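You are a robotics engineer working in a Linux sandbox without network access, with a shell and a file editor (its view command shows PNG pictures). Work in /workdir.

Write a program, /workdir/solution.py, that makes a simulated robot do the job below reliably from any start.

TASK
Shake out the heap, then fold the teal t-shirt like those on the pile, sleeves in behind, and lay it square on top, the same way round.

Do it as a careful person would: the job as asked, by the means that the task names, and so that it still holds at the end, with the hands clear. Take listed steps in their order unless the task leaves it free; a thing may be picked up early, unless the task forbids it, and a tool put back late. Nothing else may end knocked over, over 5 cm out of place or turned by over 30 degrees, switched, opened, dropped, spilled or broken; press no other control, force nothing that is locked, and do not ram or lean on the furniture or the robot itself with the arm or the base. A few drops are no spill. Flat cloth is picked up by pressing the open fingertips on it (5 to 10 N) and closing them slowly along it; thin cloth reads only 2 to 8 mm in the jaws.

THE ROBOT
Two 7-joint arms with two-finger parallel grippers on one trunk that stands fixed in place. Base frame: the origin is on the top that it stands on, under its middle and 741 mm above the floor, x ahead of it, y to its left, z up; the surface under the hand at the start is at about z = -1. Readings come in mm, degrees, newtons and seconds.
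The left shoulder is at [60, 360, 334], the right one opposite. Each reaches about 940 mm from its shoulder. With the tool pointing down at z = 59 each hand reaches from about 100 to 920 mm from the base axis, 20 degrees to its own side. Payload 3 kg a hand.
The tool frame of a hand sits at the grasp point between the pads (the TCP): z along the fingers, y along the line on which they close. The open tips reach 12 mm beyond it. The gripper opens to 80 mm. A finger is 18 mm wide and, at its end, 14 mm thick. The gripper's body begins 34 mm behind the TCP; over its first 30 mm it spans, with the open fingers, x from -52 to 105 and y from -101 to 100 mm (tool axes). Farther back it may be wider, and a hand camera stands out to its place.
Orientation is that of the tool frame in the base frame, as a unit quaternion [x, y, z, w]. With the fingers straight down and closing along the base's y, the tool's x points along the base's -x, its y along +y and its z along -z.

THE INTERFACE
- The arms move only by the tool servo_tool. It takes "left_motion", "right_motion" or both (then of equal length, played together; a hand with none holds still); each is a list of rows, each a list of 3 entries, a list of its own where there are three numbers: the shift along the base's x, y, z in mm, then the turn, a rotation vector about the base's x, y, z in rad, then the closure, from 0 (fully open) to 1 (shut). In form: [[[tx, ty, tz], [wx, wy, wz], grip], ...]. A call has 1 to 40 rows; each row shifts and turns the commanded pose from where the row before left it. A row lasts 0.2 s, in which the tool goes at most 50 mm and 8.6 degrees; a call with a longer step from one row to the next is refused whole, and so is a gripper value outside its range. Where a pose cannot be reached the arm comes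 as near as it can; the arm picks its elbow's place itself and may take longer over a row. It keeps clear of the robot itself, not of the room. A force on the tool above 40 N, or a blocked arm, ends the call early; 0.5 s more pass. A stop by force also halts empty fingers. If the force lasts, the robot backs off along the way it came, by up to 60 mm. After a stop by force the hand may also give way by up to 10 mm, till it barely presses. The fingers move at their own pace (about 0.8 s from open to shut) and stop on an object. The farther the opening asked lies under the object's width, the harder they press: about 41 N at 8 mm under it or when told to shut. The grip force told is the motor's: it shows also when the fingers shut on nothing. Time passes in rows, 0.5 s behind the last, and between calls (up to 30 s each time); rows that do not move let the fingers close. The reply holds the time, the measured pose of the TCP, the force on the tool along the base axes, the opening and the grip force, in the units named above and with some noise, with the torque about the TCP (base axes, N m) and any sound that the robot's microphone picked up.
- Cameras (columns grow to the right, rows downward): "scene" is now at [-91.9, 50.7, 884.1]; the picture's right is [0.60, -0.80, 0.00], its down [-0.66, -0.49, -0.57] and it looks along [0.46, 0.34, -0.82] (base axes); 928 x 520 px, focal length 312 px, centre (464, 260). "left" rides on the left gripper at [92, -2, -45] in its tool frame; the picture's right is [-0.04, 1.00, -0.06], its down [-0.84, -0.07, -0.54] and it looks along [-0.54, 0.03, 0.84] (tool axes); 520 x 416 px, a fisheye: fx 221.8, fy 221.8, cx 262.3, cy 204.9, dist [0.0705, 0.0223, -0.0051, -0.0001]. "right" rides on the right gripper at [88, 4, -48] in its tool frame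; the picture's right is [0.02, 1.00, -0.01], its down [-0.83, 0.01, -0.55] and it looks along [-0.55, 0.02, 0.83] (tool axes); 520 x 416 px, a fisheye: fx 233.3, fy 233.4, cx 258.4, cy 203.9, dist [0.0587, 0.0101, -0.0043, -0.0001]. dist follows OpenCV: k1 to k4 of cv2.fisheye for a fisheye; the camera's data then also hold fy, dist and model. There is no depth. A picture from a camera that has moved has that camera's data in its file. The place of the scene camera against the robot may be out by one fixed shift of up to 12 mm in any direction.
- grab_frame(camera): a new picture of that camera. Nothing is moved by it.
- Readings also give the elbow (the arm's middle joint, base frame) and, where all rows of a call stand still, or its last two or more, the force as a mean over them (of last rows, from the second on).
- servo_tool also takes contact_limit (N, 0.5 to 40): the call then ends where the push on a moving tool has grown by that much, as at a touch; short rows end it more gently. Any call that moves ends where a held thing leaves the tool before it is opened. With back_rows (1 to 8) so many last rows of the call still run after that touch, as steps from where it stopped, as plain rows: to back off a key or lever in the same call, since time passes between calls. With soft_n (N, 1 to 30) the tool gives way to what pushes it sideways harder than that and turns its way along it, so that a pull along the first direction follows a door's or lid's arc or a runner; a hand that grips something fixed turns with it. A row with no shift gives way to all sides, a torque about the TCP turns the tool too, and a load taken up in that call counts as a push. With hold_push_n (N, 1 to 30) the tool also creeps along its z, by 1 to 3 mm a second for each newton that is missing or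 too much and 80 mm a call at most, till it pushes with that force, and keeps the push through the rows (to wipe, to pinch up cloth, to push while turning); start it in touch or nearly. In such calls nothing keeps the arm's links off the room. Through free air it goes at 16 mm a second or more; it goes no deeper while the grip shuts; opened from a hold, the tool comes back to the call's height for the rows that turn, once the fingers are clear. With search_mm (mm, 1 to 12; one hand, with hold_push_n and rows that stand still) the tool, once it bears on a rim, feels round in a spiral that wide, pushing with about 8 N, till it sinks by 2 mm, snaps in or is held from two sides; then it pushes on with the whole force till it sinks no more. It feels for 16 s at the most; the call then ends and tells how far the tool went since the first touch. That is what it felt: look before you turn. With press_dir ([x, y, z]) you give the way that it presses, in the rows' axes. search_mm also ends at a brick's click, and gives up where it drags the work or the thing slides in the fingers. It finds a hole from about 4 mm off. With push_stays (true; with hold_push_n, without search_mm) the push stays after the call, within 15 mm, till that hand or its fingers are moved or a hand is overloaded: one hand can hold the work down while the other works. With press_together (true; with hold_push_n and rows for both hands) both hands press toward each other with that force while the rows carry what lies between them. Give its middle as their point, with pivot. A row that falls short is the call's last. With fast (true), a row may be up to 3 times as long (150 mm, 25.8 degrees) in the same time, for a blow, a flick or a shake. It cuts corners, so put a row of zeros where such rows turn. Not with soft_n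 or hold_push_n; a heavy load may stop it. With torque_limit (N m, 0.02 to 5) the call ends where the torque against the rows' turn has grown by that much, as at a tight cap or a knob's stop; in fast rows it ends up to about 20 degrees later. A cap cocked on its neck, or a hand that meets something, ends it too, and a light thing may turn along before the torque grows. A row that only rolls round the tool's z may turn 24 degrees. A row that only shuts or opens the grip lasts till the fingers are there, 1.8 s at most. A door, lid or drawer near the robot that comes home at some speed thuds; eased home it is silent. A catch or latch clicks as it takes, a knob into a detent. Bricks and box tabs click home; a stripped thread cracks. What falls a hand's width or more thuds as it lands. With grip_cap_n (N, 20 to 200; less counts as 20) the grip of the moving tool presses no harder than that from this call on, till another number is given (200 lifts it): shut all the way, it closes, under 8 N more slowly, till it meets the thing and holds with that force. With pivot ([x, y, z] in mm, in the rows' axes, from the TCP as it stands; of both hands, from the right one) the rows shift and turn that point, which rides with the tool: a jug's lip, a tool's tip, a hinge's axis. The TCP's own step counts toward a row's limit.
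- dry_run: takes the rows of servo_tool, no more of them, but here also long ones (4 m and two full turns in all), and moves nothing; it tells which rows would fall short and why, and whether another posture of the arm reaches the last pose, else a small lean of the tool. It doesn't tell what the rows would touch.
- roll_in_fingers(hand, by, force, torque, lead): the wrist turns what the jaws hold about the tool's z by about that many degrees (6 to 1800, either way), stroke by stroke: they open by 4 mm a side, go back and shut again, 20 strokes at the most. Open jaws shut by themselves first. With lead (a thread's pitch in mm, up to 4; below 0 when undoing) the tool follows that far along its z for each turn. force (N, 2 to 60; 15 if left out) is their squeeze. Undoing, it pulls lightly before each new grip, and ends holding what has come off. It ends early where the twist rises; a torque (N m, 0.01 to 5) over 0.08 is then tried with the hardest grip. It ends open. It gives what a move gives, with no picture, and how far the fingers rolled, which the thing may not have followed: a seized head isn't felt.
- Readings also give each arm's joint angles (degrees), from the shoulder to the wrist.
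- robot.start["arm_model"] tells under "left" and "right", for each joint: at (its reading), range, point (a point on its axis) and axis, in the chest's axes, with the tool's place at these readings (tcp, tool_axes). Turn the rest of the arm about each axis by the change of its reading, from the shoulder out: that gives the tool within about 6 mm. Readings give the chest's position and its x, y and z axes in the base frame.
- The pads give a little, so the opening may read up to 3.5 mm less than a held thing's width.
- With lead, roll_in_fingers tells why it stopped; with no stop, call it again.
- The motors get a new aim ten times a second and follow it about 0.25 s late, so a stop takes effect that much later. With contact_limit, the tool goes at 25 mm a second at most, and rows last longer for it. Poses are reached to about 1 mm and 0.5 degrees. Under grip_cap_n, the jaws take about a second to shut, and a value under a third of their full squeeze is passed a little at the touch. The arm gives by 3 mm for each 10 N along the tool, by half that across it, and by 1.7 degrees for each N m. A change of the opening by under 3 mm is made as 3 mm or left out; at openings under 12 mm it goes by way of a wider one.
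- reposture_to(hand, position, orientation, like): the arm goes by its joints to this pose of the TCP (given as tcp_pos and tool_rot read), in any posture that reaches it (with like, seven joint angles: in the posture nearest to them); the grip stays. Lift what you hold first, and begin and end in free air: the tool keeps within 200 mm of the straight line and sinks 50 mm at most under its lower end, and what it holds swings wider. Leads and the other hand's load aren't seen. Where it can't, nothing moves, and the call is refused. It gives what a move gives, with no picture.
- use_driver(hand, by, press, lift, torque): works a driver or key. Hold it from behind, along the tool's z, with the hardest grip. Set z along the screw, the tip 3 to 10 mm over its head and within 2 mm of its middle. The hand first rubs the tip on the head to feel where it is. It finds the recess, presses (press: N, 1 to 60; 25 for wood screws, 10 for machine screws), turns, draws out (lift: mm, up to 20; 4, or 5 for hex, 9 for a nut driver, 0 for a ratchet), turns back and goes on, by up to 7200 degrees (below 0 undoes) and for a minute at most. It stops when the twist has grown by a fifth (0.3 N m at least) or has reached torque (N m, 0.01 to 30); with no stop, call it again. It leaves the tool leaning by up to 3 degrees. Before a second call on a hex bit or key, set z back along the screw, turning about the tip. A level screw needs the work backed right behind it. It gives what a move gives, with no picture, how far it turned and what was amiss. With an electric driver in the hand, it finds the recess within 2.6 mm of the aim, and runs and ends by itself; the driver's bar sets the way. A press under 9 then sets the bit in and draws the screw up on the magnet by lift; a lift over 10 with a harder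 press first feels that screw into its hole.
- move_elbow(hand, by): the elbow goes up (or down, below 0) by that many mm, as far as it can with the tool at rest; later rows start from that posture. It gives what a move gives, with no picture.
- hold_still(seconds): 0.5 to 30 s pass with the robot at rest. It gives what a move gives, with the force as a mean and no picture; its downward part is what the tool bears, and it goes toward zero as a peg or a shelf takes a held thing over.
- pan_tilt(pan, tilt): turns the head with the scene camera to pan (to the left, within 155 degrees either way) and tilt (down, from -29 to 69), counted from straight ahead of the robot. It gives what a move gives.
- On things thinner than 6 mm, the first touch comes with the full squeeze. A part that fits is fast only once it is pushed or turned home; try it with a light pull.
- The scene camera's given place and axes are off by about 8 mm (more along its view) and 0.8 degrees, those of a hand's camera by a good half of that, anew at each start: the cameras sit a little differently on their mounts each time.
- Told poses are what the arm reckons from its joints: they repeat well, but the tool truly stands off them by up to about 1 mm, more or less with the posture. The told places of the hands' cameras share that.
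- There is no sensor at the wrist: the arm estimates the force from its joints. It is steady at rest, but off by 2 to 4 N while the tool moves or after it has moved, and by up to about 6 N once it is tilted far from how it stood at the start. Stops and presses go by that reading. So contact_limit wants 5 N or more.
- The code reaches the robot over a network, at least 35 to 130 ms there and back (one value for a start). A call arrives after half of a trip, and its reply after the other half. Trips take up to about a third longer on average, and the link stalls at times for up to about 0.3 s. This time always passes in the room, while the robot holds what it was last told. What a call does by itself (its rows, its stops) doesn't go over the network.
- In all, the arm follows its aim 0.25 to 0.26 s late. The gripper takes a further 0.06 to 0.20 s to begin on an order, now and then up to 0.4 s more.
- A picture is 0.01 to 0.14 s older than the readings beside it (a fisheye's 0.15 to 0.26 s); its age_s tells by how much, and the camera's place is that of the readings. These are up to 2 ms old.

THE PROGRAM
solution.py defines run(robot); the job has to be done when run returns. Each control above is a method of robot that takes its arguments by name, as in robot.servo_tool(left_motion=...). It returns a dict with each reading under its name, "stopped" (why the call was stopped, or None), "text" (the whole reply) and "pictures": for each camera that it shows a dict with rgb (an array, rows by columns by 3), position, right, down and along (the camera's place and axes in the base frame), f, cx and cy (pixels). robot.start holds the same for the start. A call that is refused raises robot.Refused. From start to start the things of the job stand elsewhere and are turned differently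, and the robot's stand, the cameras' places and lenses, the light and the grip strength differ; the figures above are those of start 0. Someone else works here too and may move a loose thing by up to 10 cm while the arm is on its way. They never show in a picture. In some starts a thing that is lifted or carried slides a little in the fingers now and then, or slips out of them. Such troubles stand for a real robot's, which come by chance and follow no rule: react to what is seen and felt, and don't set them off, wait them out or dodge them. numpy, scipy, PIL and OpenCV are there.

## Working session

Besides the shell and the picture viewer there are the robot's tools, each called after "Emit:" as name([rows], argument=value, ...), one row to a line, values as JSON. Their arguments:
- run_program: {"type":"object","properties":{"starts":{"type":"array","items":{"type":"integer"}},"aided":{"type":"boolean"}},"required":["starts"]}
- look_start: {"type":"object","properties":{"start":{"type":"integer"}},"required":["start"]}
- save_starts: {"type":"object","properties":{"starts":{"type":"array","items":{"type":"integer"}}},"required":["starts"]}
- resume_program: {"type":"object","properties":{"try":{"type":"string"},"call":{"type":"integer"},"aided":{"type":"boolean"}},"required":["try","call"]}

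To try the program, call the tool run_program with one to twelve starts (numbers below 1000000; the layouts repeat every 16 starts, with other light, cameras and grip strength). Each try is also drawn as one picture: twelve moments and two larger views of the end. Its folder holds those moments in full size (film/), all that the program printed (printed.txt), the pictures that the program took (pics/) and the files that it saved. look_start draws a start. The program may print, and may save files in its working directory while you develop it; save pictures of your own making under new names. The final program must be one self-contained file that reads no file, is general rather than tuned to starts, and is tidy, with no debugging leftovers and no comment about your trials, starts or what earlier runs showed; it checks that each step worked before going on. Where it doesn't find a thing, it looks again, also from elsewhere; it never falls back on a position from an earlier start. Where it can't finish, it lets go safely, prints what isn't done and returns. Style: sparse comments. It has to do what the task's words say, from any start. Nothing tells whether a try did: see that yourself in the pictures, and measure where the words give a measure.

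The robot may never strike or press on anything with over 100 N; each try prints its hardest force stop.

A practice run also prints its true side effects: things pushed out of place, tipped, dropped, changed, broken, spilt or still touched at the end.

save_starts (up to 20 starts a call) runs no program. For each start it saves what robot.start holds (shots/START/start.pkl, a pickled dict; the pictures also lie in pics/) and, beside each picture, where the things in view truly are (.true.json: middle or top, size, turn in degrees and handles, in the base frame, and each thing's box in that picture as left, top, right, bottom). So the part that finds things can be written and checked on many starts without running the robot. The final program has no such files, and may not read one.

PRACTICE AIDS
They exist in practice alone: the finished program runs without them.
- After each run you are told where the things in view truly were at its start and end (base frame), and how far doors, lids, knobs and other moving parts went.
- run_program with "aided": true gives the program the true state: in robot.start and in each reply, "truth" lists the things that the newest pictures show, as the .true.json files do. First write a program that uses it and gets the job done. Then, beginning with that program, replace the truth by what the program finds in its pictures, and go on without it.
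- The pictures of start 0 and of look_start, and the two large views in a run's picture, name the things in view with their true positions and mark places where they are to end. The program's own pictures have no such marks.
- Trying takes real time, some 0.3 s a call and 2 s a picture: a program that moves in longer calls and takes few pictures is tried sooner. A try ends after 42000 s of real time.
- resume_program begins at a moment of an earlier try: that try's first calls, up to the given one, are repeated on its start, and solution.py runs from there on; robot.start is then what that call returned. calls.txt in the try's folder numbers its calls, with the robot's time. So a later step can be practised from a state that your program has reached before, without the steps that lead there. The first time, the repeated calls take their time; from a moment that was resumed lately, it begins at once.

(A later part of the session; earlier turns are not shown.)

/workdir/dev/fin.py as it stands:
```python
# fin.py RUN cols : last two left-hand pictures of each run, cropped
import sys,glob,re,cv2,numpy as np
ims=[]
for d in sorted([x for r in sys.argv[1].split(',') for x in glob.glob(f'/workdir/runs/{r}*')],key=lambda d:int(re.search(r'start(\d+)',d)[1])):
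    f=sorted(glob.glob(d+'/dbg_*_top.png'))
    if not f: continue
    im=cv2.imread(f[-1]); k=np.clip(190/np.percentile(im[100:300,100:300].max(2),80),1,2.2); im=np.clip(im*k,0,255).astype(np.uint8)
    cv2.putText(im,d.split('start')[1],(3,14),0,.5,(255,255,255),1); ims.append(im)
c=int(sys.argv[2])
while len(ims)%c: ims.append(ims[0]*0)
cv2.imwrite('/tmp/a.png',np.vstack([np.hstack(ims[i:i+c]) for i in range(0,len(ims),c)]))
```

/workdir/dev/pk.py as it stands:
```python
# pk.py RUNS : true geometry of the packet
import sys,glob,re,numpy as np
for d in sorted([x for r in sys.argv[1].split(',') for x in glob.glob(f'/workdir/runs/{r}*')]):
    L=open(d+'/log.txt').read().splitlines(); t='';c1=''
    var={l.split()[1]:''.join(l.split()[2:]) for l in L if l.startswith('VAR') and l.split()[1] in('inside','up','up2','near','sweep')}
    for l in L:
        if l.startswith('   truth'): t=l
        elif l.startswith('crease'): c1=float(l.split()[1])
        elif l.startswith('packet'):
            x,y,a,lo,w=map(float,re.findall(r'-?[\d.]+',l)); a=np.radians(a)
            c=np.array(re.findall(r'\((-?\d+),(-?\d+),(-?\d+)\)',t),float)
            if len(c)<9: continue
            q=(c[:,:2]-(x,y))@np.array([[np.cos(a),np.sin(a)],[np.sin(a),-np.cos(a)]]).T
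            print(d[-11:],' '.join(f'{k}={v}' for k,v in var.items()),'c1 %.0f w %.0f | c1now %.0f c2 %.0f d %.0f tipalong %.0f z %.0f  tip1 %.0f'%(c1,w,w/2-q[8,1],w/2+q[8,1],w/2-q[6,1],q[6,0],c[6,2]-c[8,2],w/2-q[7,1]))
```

Emit:
run_program(starts=[92,93,94,95,96,97,98,99,100,101,102,103], aided=true)

```text
start 92: the program ran to its end; ended at 318 s after 144 calls; force stops 0; side effects: none; picture: runs/065_start92/film.png
truly, at the start (base frame, mm): teal t-shirt middle [369.0, 353.0, 30.0], its own corners (two of the hem, then the upper outer ends) [[294.0, 326.0, 0.0], [361.0, 355.0, 0.0], [443.0, 272.0, -1.0], [295.0, 411.0, -1.0]], the middle of its top edge [455.0, 354.0, 3.0], 20% lying open; hour marker middle [202.0, 550.0, 14.0], turned 94.0 degrees; centre cap middle [293.0, 626.0, 17.0], turned 94.0 degrees; hour hand middle [244.0, 609.0, 15.0], turned -176.0 degrees; quarter marker middle [199.0, 590.0, 14.0], turned 94.0 degrees; hour marker middle [160.0, 547.0, 14.0], turned 94.0 degrees; quarter marker middle [158.0, 587.0, 14.0], turned 94.0 degrees; hour marker middle [197.0, 630.0, 14.0], turned 94.0 degrees; clock parts board middle [271.0, 655.0, 7.0], turned -86.0 degrees; dial nut middle [289.0, 686.0, 16.0], turned 94.0 degrees; clock movement middle [361.0, 706.0, 30.0], turned -86.0 degrees; hour marker middle [155.0, 627.0, 14.0], turned 94.0 degrees; hour marker middle [194.0, 669.0, 14.0], turned 94.0 degrees; hour marker middle [152.0, 667.0, 14.0], turned 94.0 degrees; quarter marker middle [191.0, 709.0, 14.0], turned 94.0 degrees; rubber washer middle [285.0, 746.0, 14.0], turned 94.0 degrees
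truly, at the end (base frame, mm): teal t-shirt middle [-31.0, 664.0, 42.0], its own corners (two of the hem, then the upper outer ends) [[36.0, 670.0, 40.0], [40.0, 680.0, 34.0], [-10.0, 750.0, 31.0], [-38.0, 675.0, 35.0]], the middle of its top edge [77.0, 664.0, 39.0], 22% lying open; folded teal t-shirt middle [-14.0, 654.0, 22.0]; folded teal t-shirt middle [-9.0, 661.0, 6.0]; quarter marker middle [149.0, 706.0, 14.0], turned 94.0 degrees; hour marker middle [146.0, 746.0, 14.0], turned 95.0 degrees; hour marker middle [152.0, 667.0, 14.0], turned 94.0 degrees; hour marker middle [155.0, 627.0, 14.0], turned 94.0 degrees; yellow towel middle [430.0, -320.0, 23.0], its own corners [[329.0, -289.0, 20.0], [398.0, -386.0, -1.0], [527.0, -297.0, -1.0], [364.0, -259.0, -1.0]], 19% lying open; hour marker middle [187.0, 750.0, 14.0], turned 92.0 degrees; quarter marker middle [191.0, 709.0, 14.0], turned 94.0 degrees; quarter marker middle [158.0, 587.0, 14.0], turned 94.0 degrees; hour marker middle [194.0, 669.0, 14.0], turned 94.0 degrees; hour marker middle [197.0, 630.0, 14.0], turned 94.0 degrees; hour marker middle [160.0, 547.0, 14.0], turned 94.0 degrees; quarter marker middle [199.0, 590.0, 14.0], turned 94.0 degrees; minute hand middle [234.0, 722.0, 15.0], turned -179.0 degrees
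The shirt lies folded on the pile.

start 93: the program ran to its end; ended at 297 s after 142 calls; force stops 0; side effects: none; picture: runs/065_start93/film.png
truly, at the start (base frame, mm): teal t-shirt middle [387.0, 326.0, 28.0], its own corners (two of the hem, then the upper outer ends) [[309.0, 343.0, -2.0], [381.0, 332.0, -2.0], [407.0, 218.0, -3.0], [355.0, 415.0, -3.0]], the middle of its top edge [461.0, 282.0, 1.0], 21% lying open; centre cap middle [366.0, 610.0, 15.0], turned 83.0 degrees; clock movement middle [447.0, 676.0, 28.0], turned -97.0 degrees; hour hand middle [314.0, 601.0, 13.0], turned 173.0 degrees; dial nut middle [373.0, 669.0, 14.0], turned 83.0 degrees; clock parts board middle [349.0, 642.0, 5.0], turned -97.0 degrees; hour marker middle [262.0, 551.0, 12.0], turned 83.0 degrees; quarter marker middle [267.0, 591.0, 12.0], turned 83.0 degrees; hour marker middle [271.0, 631.0, 12.0], turned 83.0 degrees; rubber washer middle [379.0, 729.0, 12.0], turned 83.0 degrees; hour marker middle [276.0, 671.0, 12.0], turned 83.0 degrees; hour marker middle [221.0, 556.0, 12.0], turned 83.0 degrees; minute hand middle [327.0, 714.0, 13.0], turned 173.0 degrees; quarter marker middle [225.0, 596.0, 12.0], turned 83.0 degrees; hour marker middle [230.0, 636.0, 12.0], turned 83.0 degrees; quarter marker middle [281.0, 710.0, 12.0], turned 83.0 degrees
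truly, at the end (base frame, mm): teal t-shirt middle [44.0, 629.0, 37.0], its own corners (two of the hem, then the upper outer ends) [[144.0, 652.0, 35.0], [113.0, 558.0, 38.0], [75.0, 684.0, 25.0], [37.0, 596.0, 33.0]], the middle of its top edge [156.0, 611.0, 35.0], 27% lying open; folded teal t-shirt middle [60.0, 629.0, 19.0]; hour marker middle [234.0, 675.0, 12.0], turned 83.0 degrees; hour marker middle [230.0, 636.0, 12.0], turned 83.0 degrees; quarter marker middle [239.0, 715.0, 12.0], turned 83.0 degrees; quarter marker middle [225.0, 596.0, 12.0], turned 83.0 degrees; hour marker middle [244.0, 755.0, 12.0], turned 83.0 degrees; yellow towel middle [325.0, -346.0, 21.0], its own corners [[232.0, -297.0, 18.0], [282.0, -404.0, -3.0], [425.0, -341.0, -3.0], [272.0, -273.0, -3.0]], 19% lying open; hour marker middle [221.0, 556.0, 12.0], turned 83.0 degrees; hour marker middle [276.0, 671.0, 12.0], turned 83.0 degrees; hour marker middle [271.0, 631.0, 12.0], turned 83.0 degrees; quarter marker middle [281.0, 710.0, 12.0], turned 83.0 degrees; quarter marker middle [267.0, 591.0, 12.0], turned 83.0 degrees; hour marker middle [285.0, 750.0, 12.0], turned 83.0 degrees; hour marker middle [262.0, 551.0, 12.0], turned 83.0 degrees; hour hand middle [314.0, 601.0, 13.0], turned 173.0 degrees
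The shirt lies folded on the pile.

start 94: the program ran to its end; ended at 299 s after 142 calls; force stops 0; side effects: none; picture: runs/065_start94/film.png
truly, at the start (base frame, mm): teal t-shirt middle [290.0, 431.0, 22.0], its own corners (two of the hem, then the upper outer ends) [[212.0, 418.0, -8.0], [283.0, 434.0, -8.0], [351.0, 339.0, -9.0], [227.0, 501.0, -9.0]], the middle of its top edge [376.0, 419.0, -5.0], 20% lying open; centre cap middle [237.0, 627.0, 9.0], turned 98.0 degrees; clock movement middle [299.0, 711.0, 22.0], turned -82.0 degrees; dial nut middle [229.0, 686.0, 8.0], turned 98.0 degrees; hour hand middle [189.0, 606.0, 7.0], turned -172.0 degrees; clock parts board middle [213.0, 654.0, -1.0], turned -82.0 degrees; hour marker middle [151.0, 544.0, 6.0], turned 98.0 degrees; quarter marker middle [146.0, 584.0, 6.0], turned 98.0 degrees; hour marker middle [140.0, 624.0, 6.0], turned 98.0 degrees; rubber washer middle [221.0, 745.0, 6.0], turned 98.0 degrees; hour marker middle [135.0, 663.0, 6.0], turned 98.0 degrees; hour marker middle [109.0, 539.0, 6.0], turned 98.0 degrees; minute hand middle [174.0, 718.0, 7.0], turned -172.0 degrees; quarter marker middle [104.0, 578.0, 6.0], turned 98.0 degrees; quarter marker middle [129.0, 703.0, 6.0], turned 98.0 degrees; hour marker middle [124.0, 743.0, 6.0], turned 98.0 degrees
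truly, at the end (base frame, mm): teal t-shirt middle [-72.0, 585.0, 31.0], its own corners (two of the hem, then the upper outer ends) [[6.0, 631.0, 37.0], [18.0, 617.0, 28.0], [-27.0, 683.0, 13.0], [-52.0, 530.0, 39.0]], the middle of its top edge [40.0, 582.0, 31.0], 24% lying open; folded teal t-shirt middle [-60.0, 564.0, 13.0]; folded teal t-shirt middle [-55.0, 572.0, -3.0]; hour marker middle [96.0, 644.0, 6.0], turned 97.0 degrees; hour marker middle [101.0, 604.0, 6.0], turned 98.0 degrees; quarter marker middle [91.0, 683.0, 6.0], turned 98.0 degrees; quarter marker middle [107.0, 564.0, 6.0], turned 98.0 degrees; hour marker middle [85.0, 723.0, 6.0], turned 38.0 degrees; yellow towel middle [434.0, -309.0, 14.0], its own corners [[331.0, -285.0, 12.0], [406.0, -377.0, -9.0], [529.0, -280.0, -9.0], [364.0, -252.0, -9.0]], 19% lying open; hour marker middle [112.0, 525.0, 6.0], turned 98.0 degrees; hour marker middle [138.0, 649.0, 6.0], turned 98.0 degrees; hour marker middle [143.0, 610.0, 6.0], turned 98.0 degrees; quarter marker middle [132.0, 689.0, 6.0], turned 98.0 degrees; quarter marker middle [148.0, 570.0, 6.0], turned 98.0 degrees; hour marker middle [127.0, 728.0, 6.0], turned 73.0 degrees; hour marker middle [154.0, 530.0, 6.0], turned 98.0 degrees
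The shirt lies folded on the pile.

start 95: the program ran to its end; ended at 529 s after 270 calls; force stops 0; side effects: none; picture: runs/065_start95/film.png
truly, at the start (base frame, mm): teal t-shirt middle [418.0, 235.0, 30.0], its own corners (two of the hem, then the upper outer ends) [[339.0, 243.0, -1.0], [412.0, 239.0, -1.0], [451.0, 129.0, -1.0], [376.0, 319.0, -1.0]], the middle of its top edge [497.0, 199.0, 3.0], 21% lying open; centre cap middle [363.0, 450.0, 17.0], turned 82.0 degrees; hour hand middle [312.0, 442.0, 15.0], turned 172.0 degrees; dial nut middle [371.0, 509.0, 15.0], turned 82.0 degrees; quarter marker middle [264.0, 433.0, 14.0], turned 82.0 degrees; hour marker middle [269.0, 473.0, 14.0], turned 82.0 degrees; hour marker middle [258.0, 393.0, 14.0], turned 82.0 degrees; clock parts board middle [347.0, 482.0, 7.0], turned -98.0 degrees; hour marker middle [275.0, 512.0, 14.0], turned 82.0 degrees; clock movement middle [446.0, 514.0, 30.0], turned -98.0 degrees; quarter marker middle [222.0, 439.0, 14.0], turned 82.0 degrees; hour marker middle [228.0, 478.0, 14.0], turned 82.0 degrees; quarter marker middle [280.0, 552.0, 14.0], turned 82.0 degrees; minute hand middle [327.0, 554.0, 15.0], turned 172.0 degrees; rubber washer middle [380.0, 569.0, 14.0], turned 82.0 degrees; hour marker middle [217.0, 399.0, 14.0], turned 82.0 degrees
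truly, at the end (base frame, mm): teal t-shirt middle [273.0, 28.0, 16.0], its own corners (two of the hem, then the upper outer ends) [[403.0, 209.0, 0.0], [173.0, 218.0, 18.0], [191.0, -116.0, 11.0], [308.0, 9.0, -1.0]], the middle of its top edge [209.0, -111.0, 1.0], 45% lying open; hour marker middle [258.0, 393.0, 14.0], turned 82.0 degrees; hour marker middle [217.0, 399.0, 14.0], turned 82.0 degrees; quarter marker middle [264.0, 433.0, 14.0], turned 82.0 degrees; quarter marker middle [222.0, 439.0, 14.0], turned 82.0 degrees; hour hand middle [312.0, 442.0, 15.0], turned 172.0 degrees; clock parts board middle [347.0, 482.0, 7.0], turned -98.0 degrees; hour marker middle [233.0, 518.0, 14.0], turned 82.0 degrees; clock movement middle [446.0, 514.0, 30.0], turned -98.0 degrees; folded teal t-shirt middle [61.0, 569.0, 28.0]; yellow towel middle [280.0, -487.0, 22.0], its own corners [[189.0, -433.0, 20.0], [234.0, -543.0, -1.0], [380.0, -487.0, -1.0], [230.0, -412.0, -1.0]], 19% lying open
Setback in shaking out and halving the shirt: the collar and sleeves did not lie flat
Setback in shaking out and halving the shirt: an arm fell short of its pose
Setback in shaking out and halving the shirt: an arm fell short of its pose
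Setback in shaking out and halving the shirt: the collar and sleeves did not lie flat
Not done: shaking out and halving the shirt, folding the first side, folding the second side, laying it on the pile, squaring it, smoothing it

start 96: the program ran to its end; ended at 403 s after 185 calls; force stops 0; side effects: none; picture: runs/065_start96/film.png
truly, at the start (base frame, mm): teal t-shirt middle [365.0, 460.0, 31.0], its own corners (two of the hem, then the upper outer ends) [[289.0, 437.0, 0.0], [357.0, 462.0, 0.0], [436.0, 376.0, 0.0], [294.0, 522.0, 0.0]], the middle of its top edge [451.0, 458.0, 4.0], 21% lying open; centre cap middle [239.0, 645.0, 18.0], turned 101.0 degrees; clock movement middle [296.0, 733.0, 31.0], turned -79.0 degrees; hour hand middle [192.0, 622.0, 16.0], turned -169.0 degrees; dial nut middle [227.0, 704.0, 16.0], turned 101.0 degrees; hour marker middle [158.0, 558.0, 15.0], turned 101.0 degrees; clock parts board middle [213.0, 671.0, 8.0], turned -79.0 degrees; yellow towel middle [488.0, -278.0, 23.0], its own corners [[384.0, -259.0, 21.0], [464.0, -347.0, 0.0], [582.0, -244.0, 0.0], [415.0, -225.0, 0.0]], 19% lying open
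truly, at the end (base frame, mm): teal t-shirt middle [-72.0, 618.0, 41.0], its own corners (two of the hem, then the upper outer ends) [[-14.0, 693.0, 36.0], [13.0, 578.0, 45.0], [-71.0, 670.0, 30.0], [-42.0, 599.0, 36.0]], the middle of its top edge [38.0, 665.0, 39.0], 30% lying open; quarter marker middle [86.0, 708.0, 15.0], turned 101.0 degrees; hour marker middle [79.0, 747.0, 15.0], turned 101.0 degrees; hour marker middle [94.0, 668.0, 15.0], turned 101.0 degrees; hour marker middle [101.0, 629.0, 15.0], turned 101.0 degrees; quarter marker middle [109.0, 590.0, 15.0], turned 101.0 degrees; quarter marker middle [127.0, 715.0, 15.0], turned 101.0 degrees; hour marker middle [120.0, 755.0, 15.0], turned 101.0 degrees; hour marker middle [135.0, 676.0, 15.0], turned 101.0 degrees; yellow towel middle [488.0, -278.0, 24.0], its own corners [[385.0, -257.0, 23.0], [464.0, -347.0, 0.0], [582.0, -244.0, 0.0], [415.0, -224.0, 0.0]], 19% lying open; hour marker middle [143.0, 637.0, 15.0], turned 101.0 degrees; hour marker middle [117.0, 550.0, 15.0], turned 101.0 degrees; quarter marker middle [150.0, 598.0, 15.0], turned 101.0 degrees; minute hand middle [171.0, 733.0, 16.0], turned -169.0 degrees; hour marker middle [158.0, 558.0, 15.0], turned 101.0 degrees; hour hand middle [192.0, 622.0, 16.0], turned -169.0 degrees
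The shirt lies folded on the pile.

start 97: the program ran to its end; ended at 286 s after 136 calls; force stops 0; side effects: none; picture: runs/065_start97/film.png
truly, at the start (base frame, mm): teal t-shirt middle [388.0, 415.0, 27.0], its own corners (two of the hem, then the upper outer ends) [[314.0, 386.0, -4.0], [380.0, 416.0, -4.0], [465.0, 336.0, -4.0], [312.0, 471.0, -4.0]], the middle of its top edge [474.0, 419.0, 0.0], 21% lying open; centre cap middle [272.0, 620.0, 14.0], turned 96.0 degrees; hour marker middle [184.0, 540.0, 10.0], turned 96.0 degrees; hour hand middle [224.0, 600.0, 12.0], turned -174.0 degrees; quarter marker middle [180.0, 580.0, 10.0], turned 96.0 degrees; hour marker middle [143.0, 535.0, 10.0], turned 96.0 degrees; dial nut middle [265.0, 680.0, 12.0], turned 96.0 degrees; hour marker middle [176.0, 619.0, 10.0], turned 96.0 degrees; clock parts board middle [249.0, 648.0, 3.0], turned -84.0 degrees; quarter marker middle [138.0, 575.0, 10.0], turned 96.0 degrees; clock movement middle [336.0, 703.0, 26.0], turned -84.0 degrees; hour marker middle [134.0, 615.0, 10.0], turned 96.0 degrees; hour marker middle [171.0, 659.0, 10.0], turned 96.0 degrees; rubber washer middle [259.0, 739.0, 11.0], turned 96.0 degrees; hour marker middle [129.0, 655.0, 10.0], turned 96.0 degrees
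truly, at the end (base frame, mm): teal t-shirt middle [-44.0, 560.0, 35.0], its own corners (two of the hem, then the upper outer ends) [[39.0, 617.0, 38.0], [44.0, 530.0, 36.0], [-36.0, 629.0, 23.0], [-30.0, 520.0, 34.0]], the middle of its top edge [64.0, 583.0, 32.0], 25% lying open; folded teal t-shirt middle [-33.0, 568.0, 17.0]; folded teal t-shirt middle [-29.0, 575.0, 2.0]; hour marker middle [129.0, 655.0, 10.0], turned 96.0 degrees; hour marker middle [134.0, 615.0, 10.0], turned 96.0 degrees; quarter marker middle [125.0, 694.0, 10.0], turned 96.0 degrees; quarter marker middle [138.0, 575.0, 10.0], turned 96.0 degrees; hour marker middle [120.0, 734.0, 10.0], turned 96.0 degrees; hour marker middle [143.0, 535.0, 10.0], turned 96.0 degrees; yellow towel middle [448.0, -320.0, 19.0], its own corners [[346.0, -293.0, 17.0], [418.0, -387.0, -4.0], [544.0, -293.0, -4.0], [379.0, -261.0, -4.0]], 19% lying open; hour marker middle [171.0, 659.0, 10.0], turned 96.0 degrees; hour marker middle [176.0, 619.0, 10.0], turned 96.0 degrees; quarter marker middle [167.0, 699.0, 10.0], turned 96.0 degrees; quarter marker middle [180.0, 580.0, 10.0], turned 96.0 degrees; hour marker middle [162.0, 739.0, 10.0], turned 96.0 degrees; hour marker middle [184.0, 540.0, 10.0], turned 96.0 degrees
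The shirt lies folded on the pile.

start 98: the program ran to its end; ended at 284 s after 139 calls; force stops 0; side effects: none; picture: runs/065_start98/film.png
truly, at the start (base frame, mm): teal t-shirt middle [291.0, 349.0, 30.0], its own corners (two of the hem, then the upper outer ends) [[216.0, 376.0, 0.0], [286.0, 356.0, 0.0], [298.0, 239.0, -1.0], [271.0, 442.0, -1.0]], the middle of its top edge [359.0, 296.0, 3.0], 21% lying open; centre cap middle [288.0, 632.0, 17.0], turned 90.0 degrees; clock movement middle [361.0, 707.0, 30.0], turned -90.0 degrees; hour hand middle [238.0, 618.0, 15.0], turned 180.0 degrees; dial nut middle [288.0, 692.0, 16.0], turned 90.0 degrees; hour marker middle [191.0, 562.0, 14.0], turned 90.0 degrees; quarter marker middle [191.0, 602.0, 14.0], turned 90.0 degrees; clock parts board middle [268.0, 662.0, 7.0], turned -90.0 degrees; hour marker middle [192.0, 642.0, 14.0], turned 90.0 degrees; rubber washer middle [288.0, 752.0, 14.0], turned 90.0 degrees; hour marker middle [149.0, 563.0, 14.0], turned 90.0 degrees; hour marker middle [192.0, 682.0, 14.0], turned 90.0 degrees; quarter marker middle [149.0, 603.0, 14.0], turned 90.0 degrees; minute hand middle [238.0, 731.0, 15.0], turned 180.0 degrees; hour marker middle [150.0, 643.0, 14.0], turned 90.0 degrees; quarter marker middle [192.0, 722.0, 14.0], turned 90.0 degrees
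truly, at the end (base frame, mm): teal t-shirt middle [-23.0, 634.0, 39.0], its own corners (two of the hem, then the upper outer ends) [[63.0, 699.0, 36.0], [60.0, 572.0, 38.0], [-11.0, 702.0, 28.0], [-21.0, 606.0, 38.0]], the middle of its top edge [84.0, 621.0, 36.0], 25% lying open; folded teal t-shirt middle [-17.0, 636.0, 21.0]; folded teal t-shirt middle [-12.0, 638.0, 6.0]; hour marker middle [150.0, 683.0, 14.0], turned 90.0 degrees; quarter marker middle [150.0, 723.0, 14.0], turned 90.0 degrees; hour marker middle [150.0, 643.0, 14.0], turned 90.0 degrees; hour marker middle [150.0, 763.0, 14.0], turned 90.0 degrees; quarter marker middle [149.0, 603.0, 14.0], turned 90.0 degrees; yellow towel middle [354.0, -322.0, 22.0], its own corners [[256.0, -283.0, 20.0], [317.0, -385.0, -1.0], [453.0, -306.0, -1.0], [293.0, -256.0, -1.0]], 19% lying open; hour marker middle [149.0, 563.0, 14.0], turned 90.0 degrees; hour marker middle [192.0, 682.0, 14.0], turned 90.0 degrees; quarter marker middle [192.0, 722.0, 14.0], turned 90.0 degrees; hour marker middle [192.0, 642.0, 14.0], turned 90.0 degrees; hour marker middle [192.0, 762.0, 14.0], turned 90.0 degrees; quarter marker middle [191.0, 602.0, 14.0], turned 90.0 degrees; hour marker middle [191.0, 562.0, 14.0], turned 90.0 degrees
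The shirt lies folded on the pile.

start 99: the program ran to its end; ended at 301 s after 137 calls; force stops 0; side effects: none; picture: runs/065_start99/film.png
truly, at the start (base frame, mm): teal t-shirt middle [516.0, 381.0, 27.0], its own corners (two of the hem, then the upper outer ends) [[438.0, 365.0, -3.0], [509.0, 383.0, -3.0], [579.0, 290.0, -4.0], [451.0, 449.0, -4.0]], the middle of its top edge [602.0, 370.0, 0.0], 21% lying open; hour marker middle [348.0, 582.0, 11.0], turned 92.0 degrees; hour marker middle [306.0, 581.0, 11.0], turned 92.0 degrees; quarter marker middle [347.0, 622.0, 11.0], turned 92.0 degrees; quarter marker middle [305.0, 621.0, 11.0], turned 92.0 degrees; hour hand middle [392.0, 639.0, 12.0], turned -178.0 degrees; hour marker middle [346.0, 662.0, 11.0], turned 92.0 degrees; hour marker middle [304.0, 661.0, 11.0], turned 92.0 degrees; centre cap middle [442.0, 655.0, 14.0], turned 92.0 degrees; hour marker middle [345.0, 702.0, 11.0], turned 92.0 degrees; hour marker middle [303.0, 701.0, 11.0], turned 92.0 degrees; clock parts board middle [421.0, 684.0, 4.0], turned -88.0 degrees; folded teal t-shirt middle [128.0, 649.0, 25.0]; dial nut middle [440.0, 715.0, 13.0], turned 92.0 degrees; quarter marker middle [343.0, 742.0, 11.0], turned 92.0 degrees; quarter marker middle [301.0, 741.0, 11.0], turned 92.0 degrees
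truly, at the end (base frame, mm): teal t-shirt middle [118.0, 650.0, 36.0], its own corners (two of the hem, then the upper outer ends) [[212.0, 709.0, 37.0], [205.0, 594.0, 35.0], [151.0, 691.0, 23.0], [106.0, 670.0, 29.0]], the middle of its top edge [230.0, 646.0, 34.0], 28% lying open; hour marker middle [303.0, 701.0, 11.0], turned 92.0 degrees; quarter marker middle [301.0, 741.0, 11.0], turned 92.0 degrees; hour marker middle [304.0, 661.0, 11.0], turned 92.0 degrees; quarter marker middle [305.0, 621.0, 11.0], turned 92.0 degrees; hour marker middle [345.0, 702.0, 11.0], turned 92.0 degrees; quarter marker middle [343.0, 742.0, 11.0], turned 92.0 degrees; hour marker middle [306.0, 581.0, 11.0], turned 92.0 degrees; hour marker middle [346.0, 662.0, 11.0], turned 92.0 degrees; yellow towel middle [449.0, -322.0, 20.0], its own corners [[353.0, -278.0, 17.0], [408.0, -383.0, -4.0], [548.0, -312.0, -4.0], [392.0, -252.0, -4.0]], 19% lying open; quarter marker middle [347.0, 622.0, 11.0], turned 92.0 degrees; hour marker middle [348.0, 582.0, 11.0], turned 92.0 degrees; minute hand middle [389.0, 752.0, 12.0], turned -178.0 degrees; hour hand middle [392.0, 639.0, 12.0], turned -178.0 degrees; clock parts board middle [421.0, 684.0, 4.0], turned -88.0 degrees; dial nut middle [440.0, 715.0, 13.0], turned 92.0 degrees
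The shirt lies folded on the pile.

start 100: the program ran to its end; ended at 311 s after 142 calls; force stops 0; side effects: none; picture: runs/065_start100/film.png
truly, at the start (base frame, mm): teal t-shirt middle [388.0, 273.0, 24.0], its own corners (two of the hem, then the upper outer ends) [[312.0, 253.0, -6.0], [381.0, 276.0, -6.0], [456.0, 186.0, -6.0], [320.0, 338.0, -6.0]], the middle of its top edge [475.0, 268.0, -2.0], 21% lying open; quarter marker middle [361.0, 502.0, 8.0], turned 82.0 degrees; hour marker middle [356.0, 462.0, 8.0], turned 82.0 degrees; quarter marker middle [320.0, 508.0, 8.0], turned 82.0 degrees; hour marker middle [367.0, 541.0, 8.0], turned 82.0 degrees; hour marker middle [314.0, 468.0, 8.0], turned 82.0 degrees; hour marker middle [326.0, 547.0, 8.0], turned 82.0 degrees; hour hand middle [409.0, 511.0, 10.0], turned 172.0 degrees; hour marker middle [373.0, 581.0, 8.0], turned 82.0 degrees; hour marker middle [331.0, 587.0, 8.0], turned 82.0 degrees; centre cap middle [461.0, 518.0, 12.0], turned 82.0 degrees; quarter marker middle [379.0, 620.0, 8.0], turned 82.0 degrees; clock parts board middle [445.0, 550.0, 1.0], turned -98.0 degrees; quarter marker middle [337.0, 626.0, 8.0], turned 82.0 degrees; dial nut middle [469.0, 577.0, 10.0], turned 82.0 degrees; minute hand middle [425.0, 622.0, 10.0], turned 172.0 degrees
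truly, at the end (base frame, mm): teal t-shirt middle [139.0, 551.0, 36.0], its own corners (two of the hem, then the upper outer ends) [[233.0, 580.0, 31.0], [221.0, 477.0, 47.0], [151.0, 605.0, 21.0], [156.0, 525.0, 30.0]], the middle of its top edge [244.0, 523.0, 36.0], 27% lying open; folded teal t-shirt middle [158.0, 563.0, 17.0]; folded teal t-shirt middle [165.0, 569.0, 1.0]; hour marker middle [331.0, 587.0, 8.0], turned 82.0 degrees; quarter marker middle [337.0, 626.0, 8.0], turned 82.0 degrees; hour marker middle [326.0, 547.0, 8.0], turned 82.0 degrees; hour marker middle [343.0, 666.0, 8.0], turned 82.0 degrees; quarter marker middle [320.0, 508.0, 8.0], turned 82.0 degrees; hour marker middle [373.0, 581.0, 8.0], turned 82.0 degrees; quarter marker middle [379.0, 620.0, 8.0], turned 82.0 degrees; hour marker middle [314.0, 468.0, 8.0], turned 82.0 degrees; hour marker middle [367.0, 541.0, 8.0], turned 82.0 degrees; quarter marker middle [361.0, 502.0, 8.0], turned 82.0 degrees; hour marker middle [356.0, 462.0, 8.0], turned 82.0 degrees; yellow towel middle [392.0, -436.0, 17.0], its own corners [[301.0, -385.0, 14.0], [347.0, -494.0, -7.0], [492.0, -435.0, -7.0], [341.0, -362.0, -7.0]], 19% lying open; minute hand middle [425.0, 622.0, 10.0], turned 172.0 degrees
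The shirt lies folded on the pile.

start 101: the program ran to its end; ended at 287 s after 136 calls; force stops 0; side effects: clock mark8 tipped; picture: runs/065_start101/film.png
truly, at the start (base frame, mm): teal t-shirt middle [483.0, 270.0, 25.0], its own corners (two of the hem, then the upper outer ends) [[409.0, 297.0, -5.0], [478.0, 276.0, -5.0], [489.0, 160.0, -5.0], [463.0, 362.0, -5.0]], the middle of its top edge [551.0, 216.0, -1.0], 20% lying open; hour marker middle [356.0, 529.0, 9.0], turned 83.0 degrees; hour marker middle [361.0, 569.0, 9.0], turned 83.0 degrees; hour marker middle [315.0, 534.0, 9.0], turned 83.0 degrees; hour marker middle [319.0, 574.0, 9.0], turned 83.0 degrees; hour hand middle [399.0, 499.0, 11.0], turned 173.0 degrees; quarter marker middle [351.0, 490.0, 9.0], turned 83.0 degrees; quarter marker middle [366.0, 609.0, 9.0], turned 83.0 degrees; quarter marker middle [310.0, 495.0, 9.0], turned 83.0 degrees; quarter marker middle [324.0, 614.0, 9.0], turned 83.0 degrees; centre cap middle [450.0, 508.0, 12.0], turned 83.0 degrees; dial nut middle [458.0, 567.0, 11.0], turned 83.0 degrees; minute hand middle [413.0, 612.0, 11.0], turned 173.0 degrees; clock parts board middle [434.0, 540.0, 2.0], turned -97.0 degrees; hour marker middle [347.0, 450.0, 9.0], turned 83.0 degrees; hour marker middle [371.0, 648.0, 9.0], turned 83.0 degrees
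truly, at the end (base frame, mm): teal t-shirt middle [136.0, 565.0, 36.0], its own corners (two of the hem, then the upper outer ends) [[209.0, 573.0, 37.0], [226.0, 554.0, 33.0], [203.0, 654.0, 21.0], [154.0, 502.0, 30.0]], the middle of its top edge [240.0, 524.0, 32.0], 24% lying open; folded teal t-shirt middle [145.0, 555.0, 16.0]; folded teal t-shirt middle [151.0, 561.0, 1.0]; hour marker middle [319.0, 574.0, 9.0], turned 83.0 degrees; quarter marker middle [324.0, 614.0, 9.0], turned 83.0 degrees; hour marker middle [315.0, 534.0, 9.0], turned 83.0 degrees; hour marker middle [329.0, 653.0, 9.0], turned 83.0 degrees; hour marker middle [352.0, 581.0, 14.0], turned 79.0 degrees; quarter marker middle [310.0, 495.0, 9.0], turned 83.0 degrees; quarter marker middle [366.0, 609.0, 9.0], turned 83.0 degrees; hour marker middle [356.0, 530.0, 9.0], turned 83.0 degrees; hour marker middle [305.0, 455.0, 9.0], turned 83.0 degrees; hour marker middle [371.0, 648.0, 9.0], turned 83.0 degrees; quarter marker middle [351.0, 490.0, 9.0], turned 83.0 degrees; hour marker middle [347.0, 450.0, 9.0], turned 83.0 degrees; yellow towel middle [403.0, -448.0, 18.0], its own corners [[310.0, -398.0, 15.0], [359.0, -506.0, -6.0], [503.0, -444.0, -6.0], [350.0, -375.0, -6.0]], 19% lying open
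The shirt lies folded on the pile.

start 102: the program ran to its end; ended at 304 s after 142 calls; force stops 0; side effects: none; picture: runs/065_start102/film.png
truly, at the start (base frame, mm): teal t-shirt middle [467.0, 244.0, 26.0], its own corners (two of the hem, then the upper outer ends) [[388.0, 254.0, -5.0], [461.0, 248.0, -5.0], [497.0, 137.0, -5.0], [428.0, 330.0, -5.0]], the middle of its top edge [545.0, 205.0, -1.0], 21% lying open; centre cap middle [418.0, 514.0, 13.0], turned 86.0 degrees; dial nut middle [422.0, 574.0, 11.0], turned 86.0 degrees; hour hand middle [367.0, 503.0, 11.0], turned 176.0 degrees; clock movement middle [496.0, 584.0, 26.0], turned -94.0 degrees; rubber washer middle [426.0, 634.0, 10.0], turned 86.0 degrees; clock parts board middle [400.0, 546.0, 3.0], turned -94.0 degrees; minute hand middle [375.0, 616.0, 11.0], turned 176.0 degrees; hour marker middle [326.0, 570.0, 10.0], turned 86.0 degrees; hour marker middle [323.0, 531.0, 10.0], turned 86.0 degrees; quarter marker middle [328.0, 610.0, 10.0], turned 86.0 degrees; quarter marker middle [320.0, 491.0, 10.0], turned 86.0 degrees; hour marker middle [331.0, 650.0, 10.0], turned 86.0 degrees; hour marker middle [318.0, 451.0, 10.0], turned 86.0 degrees; hour marker middle [284.0, 573.0, 10.0], turned 86.0 degrees; hour marker middle [281.0, 533.0, 10.0], turned 86.0 degrees
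truly, at the end (base frame, mm): teal t-shirt middle [103.0, 636.0, 35.0], its own corners (two of the hem, then the upper outer ends) [[190.0, 700.0, 40.0], [184.0, 573.0, 35.0], [114.0, 663.0, 25.0], [81.0, 683.0, 25.0]], the middle of its top edge [213.0, 636.0, 39.0], 29% lying open; folded teal t-shirt middle [107.0, 610.0, 18.0]; hour marker middle [289.0, 653.0, 10.0], turned 86.0 degrees; quarter marker middle [286.0, 613.0, 10.0], turned 86.0 degrees; hour marker middle [284.0, 573.0, 10.0], turned 86.0 degrees; hour marker middle [281.0, 533.0, 10.0], turned 86.0 degrees; hour marker middle [331.0, 650.0, 10.0], turned 86.0 degrees; quarter marker middle [328.0, 610.0, 10.0], turned 86.0 degrees; hour marker middle [326.0, 570.0, 10.0], turned 86.0 degrees; quarter marker middle [279.0, 493.0, 10.0], turned 86.0 degrees; yellow towel middle [426.0, -442.0, 18.0], its own corners [[331.0, -398.0, 16.0], [386.0, -503.0, -5.0], [526.0, -432.0, -5.0], [370.0, -372.0, -5.0]], 19% lying open; hour marker middle [323.0, 531.0, 10.0], turned 86.0 degrees; minute hand middle [375.0, 616.0, 11.0], turned 176.0 degrees; hour marker middle [276.0, 453.0, 10.0], turned 86.0 degrees; quarter marker middle [320.0, 491.0, 10.0], turned 86.0 degrees; hour marker middle [318.0, 451.0, 10.0], turned 86.0 degrees
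The shirt lies folded on the pile.

start 103: the program ran to its end; ended at 294 s after 148 calls; force stops 0; side effects: none; picture: runs/065_start103/film.png
truly, at the start (base frame, mm): teal t-shirt middle [375.0, 449.0, 28.0], its own corners (two of the hem, then the upper outer ends) [[299.0, 426.0, -2.0], [368.0, 451.0, -2.0], [446.0, 365.0, -3.0], [304.0, 511.0, -3.0]], the middle of its top edge [462.0, 447.0, 2.0], 21% lying open; yellow towel middle [476.0, -223.0, 21.0], its own corners [[374.0, -197.0, 18.0], [447.0, -290.0, -3.0], [573.0, -196.0, -3.0], [408.0, -165.0, -3.0]], 19% lying open; hour marker middle [212.0, 636.0, 12.0], turned 96.0 degrees; hour marker middle [170.0, 632.0, 12.0], turned 96.0 degrees; quarter marker middle [208.0, 676.0, 12.0], turned 96.0 degrees; centre cap middle [300.0, 717.0, 15.0], turned 96.0 degrees; hour hand middle [252.0, 697.0, 13.0], turned -174.0 degrees; quarter marker middle [166.0, 671.0, 12.0], turned 96.0 degrees; hour marker middle [203.0, 716.0, 12.0], turned 96.0 degrees; clock parts board middle [277.0, 744.0, 5.0], turned -84.0 degrees
truly, at the end (base frame, mm): teal t-shirt middle [-28.0, 679.0, 38.0], its own corners (two of the hem, then the upper outer ends) [[43.0, 747.0, 41.0], [34.0, 632.0, 40.0], [-15.0, 744.0, 25.0], [-13.0, 634.0, 35.0]], the middle of its top edge [89.0, 698.0, 37.0], 27% lying open; folded teal t-shirt middle [-10.0, 684.0, 20.0]; hour marker middle [157.0, 751.0, 12.0], turned 96.0 degrees; quarter marker middle [153.0, 791.0, 12.0], turned 96.0 degrees; hour marker middle [162.0, 711.0, 12.0], turned 96.0 degrees; hour marker middle [148.0, 830.0, 12.0], turned 96.0 degrees; quarter marker middle [166.0, 671.0, 12.0], turned 96.0 degrees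; hour marker middle [199.0, 755.0, 12.0], turned 96.0 degrees; hour marker middle [170.0, 632.0, 12.0], turned 96.0 degrees; quarter marker middle [194.0, 795.0, 12.0], turned 96.0 degrees; hour marker middle [203.0, 716.0, 12.0], turned 96.0 degrees; hour marker middle [190.0, 835.0, 12.0], turned 96.0 degrees; quarter marker middle [208.0, 676.0, 12.0], turned 96.0 degrees; yellow towel middle [476.0, -223.0, 21.0], its own corners [[374.0, -197.0, 18.0], [447.0, -290.0, -3.0], [573.0, -196.0, -3.0], [408.0, -165.0, -3.0]], 19% lying open; hour marker middle [212.0, 636.0, 12.0], turned 96.0 degrees; minute hand middle [239.0, 809.0, 13.0], turned -174.0 degrees
The shirt lies folded on the pile.
```

```bash
cd /workdir && python3 dev/r.py 065 && python3 dev/fin.py 065 4; python3 dev/pk.py 065
```

```text
== 92 mess=0 full=1
    chk94/0 taut197 taut191 slv[208,183] neck[223,-0] c1=83[162,183] pk222x156 jaws78
    print 33 -43 shown 57 over 19 top 55 | (-91,34)(-75,-89)(91,-112)(18,94) top 113 tip(22,85) neck(86,-63)
    print 25 7 shown 67 over 6 top 49 | (-86,78)(-82,-61)(79,-84)(105,57) top 99 tip(22,89) neck(91,-5)
    print 16 9 shown 79 over 6 top 29 | (-95,82)(-85,-64)(78,-84)(106,61) top 77 tip(25,91) neck(96,-7)
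== 93 mess=0 full=1
    chk96/0 taut206 taut201 slv[228,231] neck[216,-0] c1=82[113,243] pk218x179 jaws67
    print 1 -54 shown 95 over 29 top 36 | (-105,39)(-110,-104)(118,-100)(80,49) top 94 tip(10,49) neck(98,-52)
    print 1 -8 shown 98 over 16 top 36 | (-110,-90)(100,-88)(89,75)(-105,83) top 69 tip(12,54) neck(99,-6)
    print -0 -7 shown 97 over 13 top 22 | (-109,85)(-110,-90)(99,-88)(89,78) top 55 tip(10,54) neck(101,-5)
== 94 mess=0 full=1
    chk98/0 taut206 taut206 slv[237,208] neck[223,-4] c1=87[131,219] pk225x172 jaws71
    print 15 -58 shown 63 over 24 top 50 | (-99,40)(-95,-83)(111,-99)(46,116) top 92 tip(53,110) neck(96,-61)
    print 8 -5 shown 90 over 25 top 42 | (-106,80)(-97,-56)(106,-66)(87,80) top 75 tip(53,110) neck(99,0)
    print 8 -4 shown 97 over 19 top 23 | (-109,85)(-107,-50)(109,-67)(92,83) top 51 tip(52,111) neck(104,1)
== 95 mess=1 full=0
    chk94/0 taut228 taut231 chk100/0 taut227 taut225 slv[274,154]N slv[276,161]N slv[275,162]N taut167 taut168 !!SETBACK the collar and sleeves did not lie flat  !!SETBACK an arm fell short of its pose  !!SETBACK an arm fell short of its pose  chk100/0 taut248 taut252 chk100/0 taut230 taut226 slv[166,0]N slv[169,0]N slv[169,0]N taut164 taut165 !!SETBACK the collar and sleeves did not lie flat 
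== 96 mess=1 full=0
    chk94/0 taut227 taut232 chk91/0 taut240 taut239 slv[241,246]N neck[233,-1] c1=88[139,251] pk235x184 jaws63
    print 26 -71 shown 84 over 30 top 33 | (-100,28)(-100,-118)(121,-122)(86,41) top 83 tip(21,33) neck(110,-59)
    print 26 -25 shown 97 over 31 top 26 | (-100,72)(-97,-113)(115,-105)(90,84) top 77 tip(20,33) neck(116,-19)
    print 25 -20 shown 96 over 25 top 18 | (-103,78)(-98,-109)(115,-103)(91,90) top 61 tip(20,33) neck(117,-16)
== 97 mess=0 full=0
    chk83/0 taut202 taut204 slv[226,242] neck[216,6] c1=84[112,244] pk220x173 jaws62
    print 3 -58 shown 88 over 30 top 40 | (-103,31)(-105,-102)(116,-110)(93,35) top 100 tip(13,55) neck(100,-60)
    print 3 -10 shown 98 over 16 top 38 | (-100,76)(-111,-79)(102,-86)(94,61) top 73 tip(13,58) neck(98,-9)
    print 0 -9 shown 99 over 10 top 24 | (-104,78)(-110,-79)(101,-85)(96,66) top 57 tip(14,59) neck(99,-9)
== 98 mess=0 full=0
    chk98/0 taut204 taut203 slv[216,242] neck[215,9] c1=80[132,234] pk214x167 jaws62
    print 17 -74 shown 77 over 29 top 32 | (-96,-114)(104,-116)(84,31)(-102,14) top 81 tip(10,43) neck(99,-65)
    print 17 -15 shown 95 over 19 top 27 | (-103,63)(-85,-94)(111,-69)(81,90) top 72 tip(6,69) neck(101,-7)
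    print 17 -14 shown 97 over 16 top 17 | (-105,68)(-85,-94)(115,-64)(80,96) top 58 tip(4,71) neck(103,-4)
== 99 mess=0 full=0
    chk96/0 taut201 taut198 slv[245,218] neck[215,-4] c1=75[126,243] pk216x181 jaws78
    print 14 -33 shown 85 over 24 top 36 | (-99,49)(-101,-93)(113,-92)(96,57) top 98 tip(24,40) neck(99,-26)
    print 9 -8 shown 95 over 15 top 32 | (-105,72)(-107,-82)(108,-85)(93,75) top 77 tip(22,41) neck(101,0)
    print 7 -5 shown 96 over 13 top 19 | (-103,85)(-109,-82)(105,-84)(93,79) top 55 tip(21,41) neck(103,2)
== 100 mess=0 full=0
    chk87/0 taut199 taut201 slv[223,247] neck[215,6] c1=81[113,248] pk218x192 jaws78
    print -1 -59 shown 93 over 34 top 32 | (-93,61)(-109,-113)(110,-109)(77,50) top 83 tip(-7,39) neck(91,-63)
    print -0 -36 shown 98 over 23 top 30 | (-104,68)(-116,-93)(96,-105)(83,65) top 69 tip(-8,36) neck(92,-39)
    print -5 -33 shown 98 over 19 top 19 | (-111,70)(-118,-98)(91,-105)(78,72) top 59 tip(-9,37) neck(91,-34) !!BAD
== 101 mess=0 full=0
    chk100/0 taut196 taut197 slv[224,238] neck[226,12] c1=75[118,242] pk228x176 jaws68
    print 24 -49 shown 58 over 21 top 54 | (-105,30)(-89,-74)(107,-106)(43,109) top 97 tip(52,100) neck(94,-58)
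    print 22 -0 shown 75 over 17 top 45 | (-110,60)(-79,-64)(96,-87)(88,76) top 88 tip(49,100) neck(97,-20)
    print 12 -6 shown 84 over 13 top 25 | (-92,-63)(110,-76)(91,76)(-116,63) top 70 tip(50,101) neck(99,-24)
== 102 mess=0 full=0
    chk67/0 taut200 taut199 slv[235,230] neck[220,5] c1=99[137,255] pk219x206 jaws78
    print 12 -87 shown 63 over 39 top 46 | (-81,61)(-107,-98)(122,-126)(71,40) top 84 tip(11,45) neck(103,-86)
    print 15 -22 shown 94 over 19 top 38 | (-97,88)(-100,-68)(110,-95)(106,67) top 77 tip(12,46) neck(105,-17)
    print 14 9 shown 97 over 39 top 20 | (-96,118)(-107,-55)(108,-76)(107,95) top 54 tip(11,48) neck(107,11) !!BAD
== 103 mess=0 full=0
    chk98/0 taut199 taut190 taut200 taut199 slv[231,235] neck[223,-3] c1=79[132,243] pk225x175 jaws62
    print 10 -54 shown 94 over 30 top 37 | (-107,43)(-116,-109)(106,-115)(83,43) top 80 tip(10,51) neck(100,-52)
    print 11 -11 shown 95 over 24 top 32 | (-109,76)(-115,-92)(100,-90)(99,65) top 71 tip(11,56) neck(102,-8)
    print 8 -9 shown 95 over 19 top 21 | (-106,85)(-115,-92)(100,-89)(99,69) top 56 tip(11,57) neck(104,-8)
65_start100  c1 81 w 193 | c1now 95 c2 97 d 78 tipalong -5 z 30  tip1 125
65_start101  c1 75 w 176 | c1now 77 c2 99 d 93 tipalong -19 z 35  tip1 126
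65_start102  c1 99 w 206 | c1now 136 c2 70 d 72 tipalong 37 z 32  tip1 63
65_start103  c1 80 w 176 | c1now 87 c2 88 d 49 tipalong 14 z 40  tip1 141
065_start92  c1 84 w 157 | c1now 87 c2 70 d 101 tipalong 15 z 30  tip1 74
065_start93  c1 82 w 180 | c1now 84 c2 95 d 47 tipalong 10 z 38  tip1 118
065_start94  c1 87 w 172 | c1now 87 c2 86 d 85 tipalong -5 z 55  tip1 143
065_start96  c1 89 w 185 | c1now 93 c2 91 d 49 tipalong 24 z 30  tip1 149
065_start97  c1 84 w 174 | c1now 91 c2 83 d 42 tipalong 6 z 40  tip1 136
065_start98  c1 80 w 168 | c1now 95 c2 72 d 51 tipalong 15 z 47  tip1 118
065_start99  c1 75 w 182 | c1now 69 c2 113 d 65 tipalong 21 z 25  tip1 80
```

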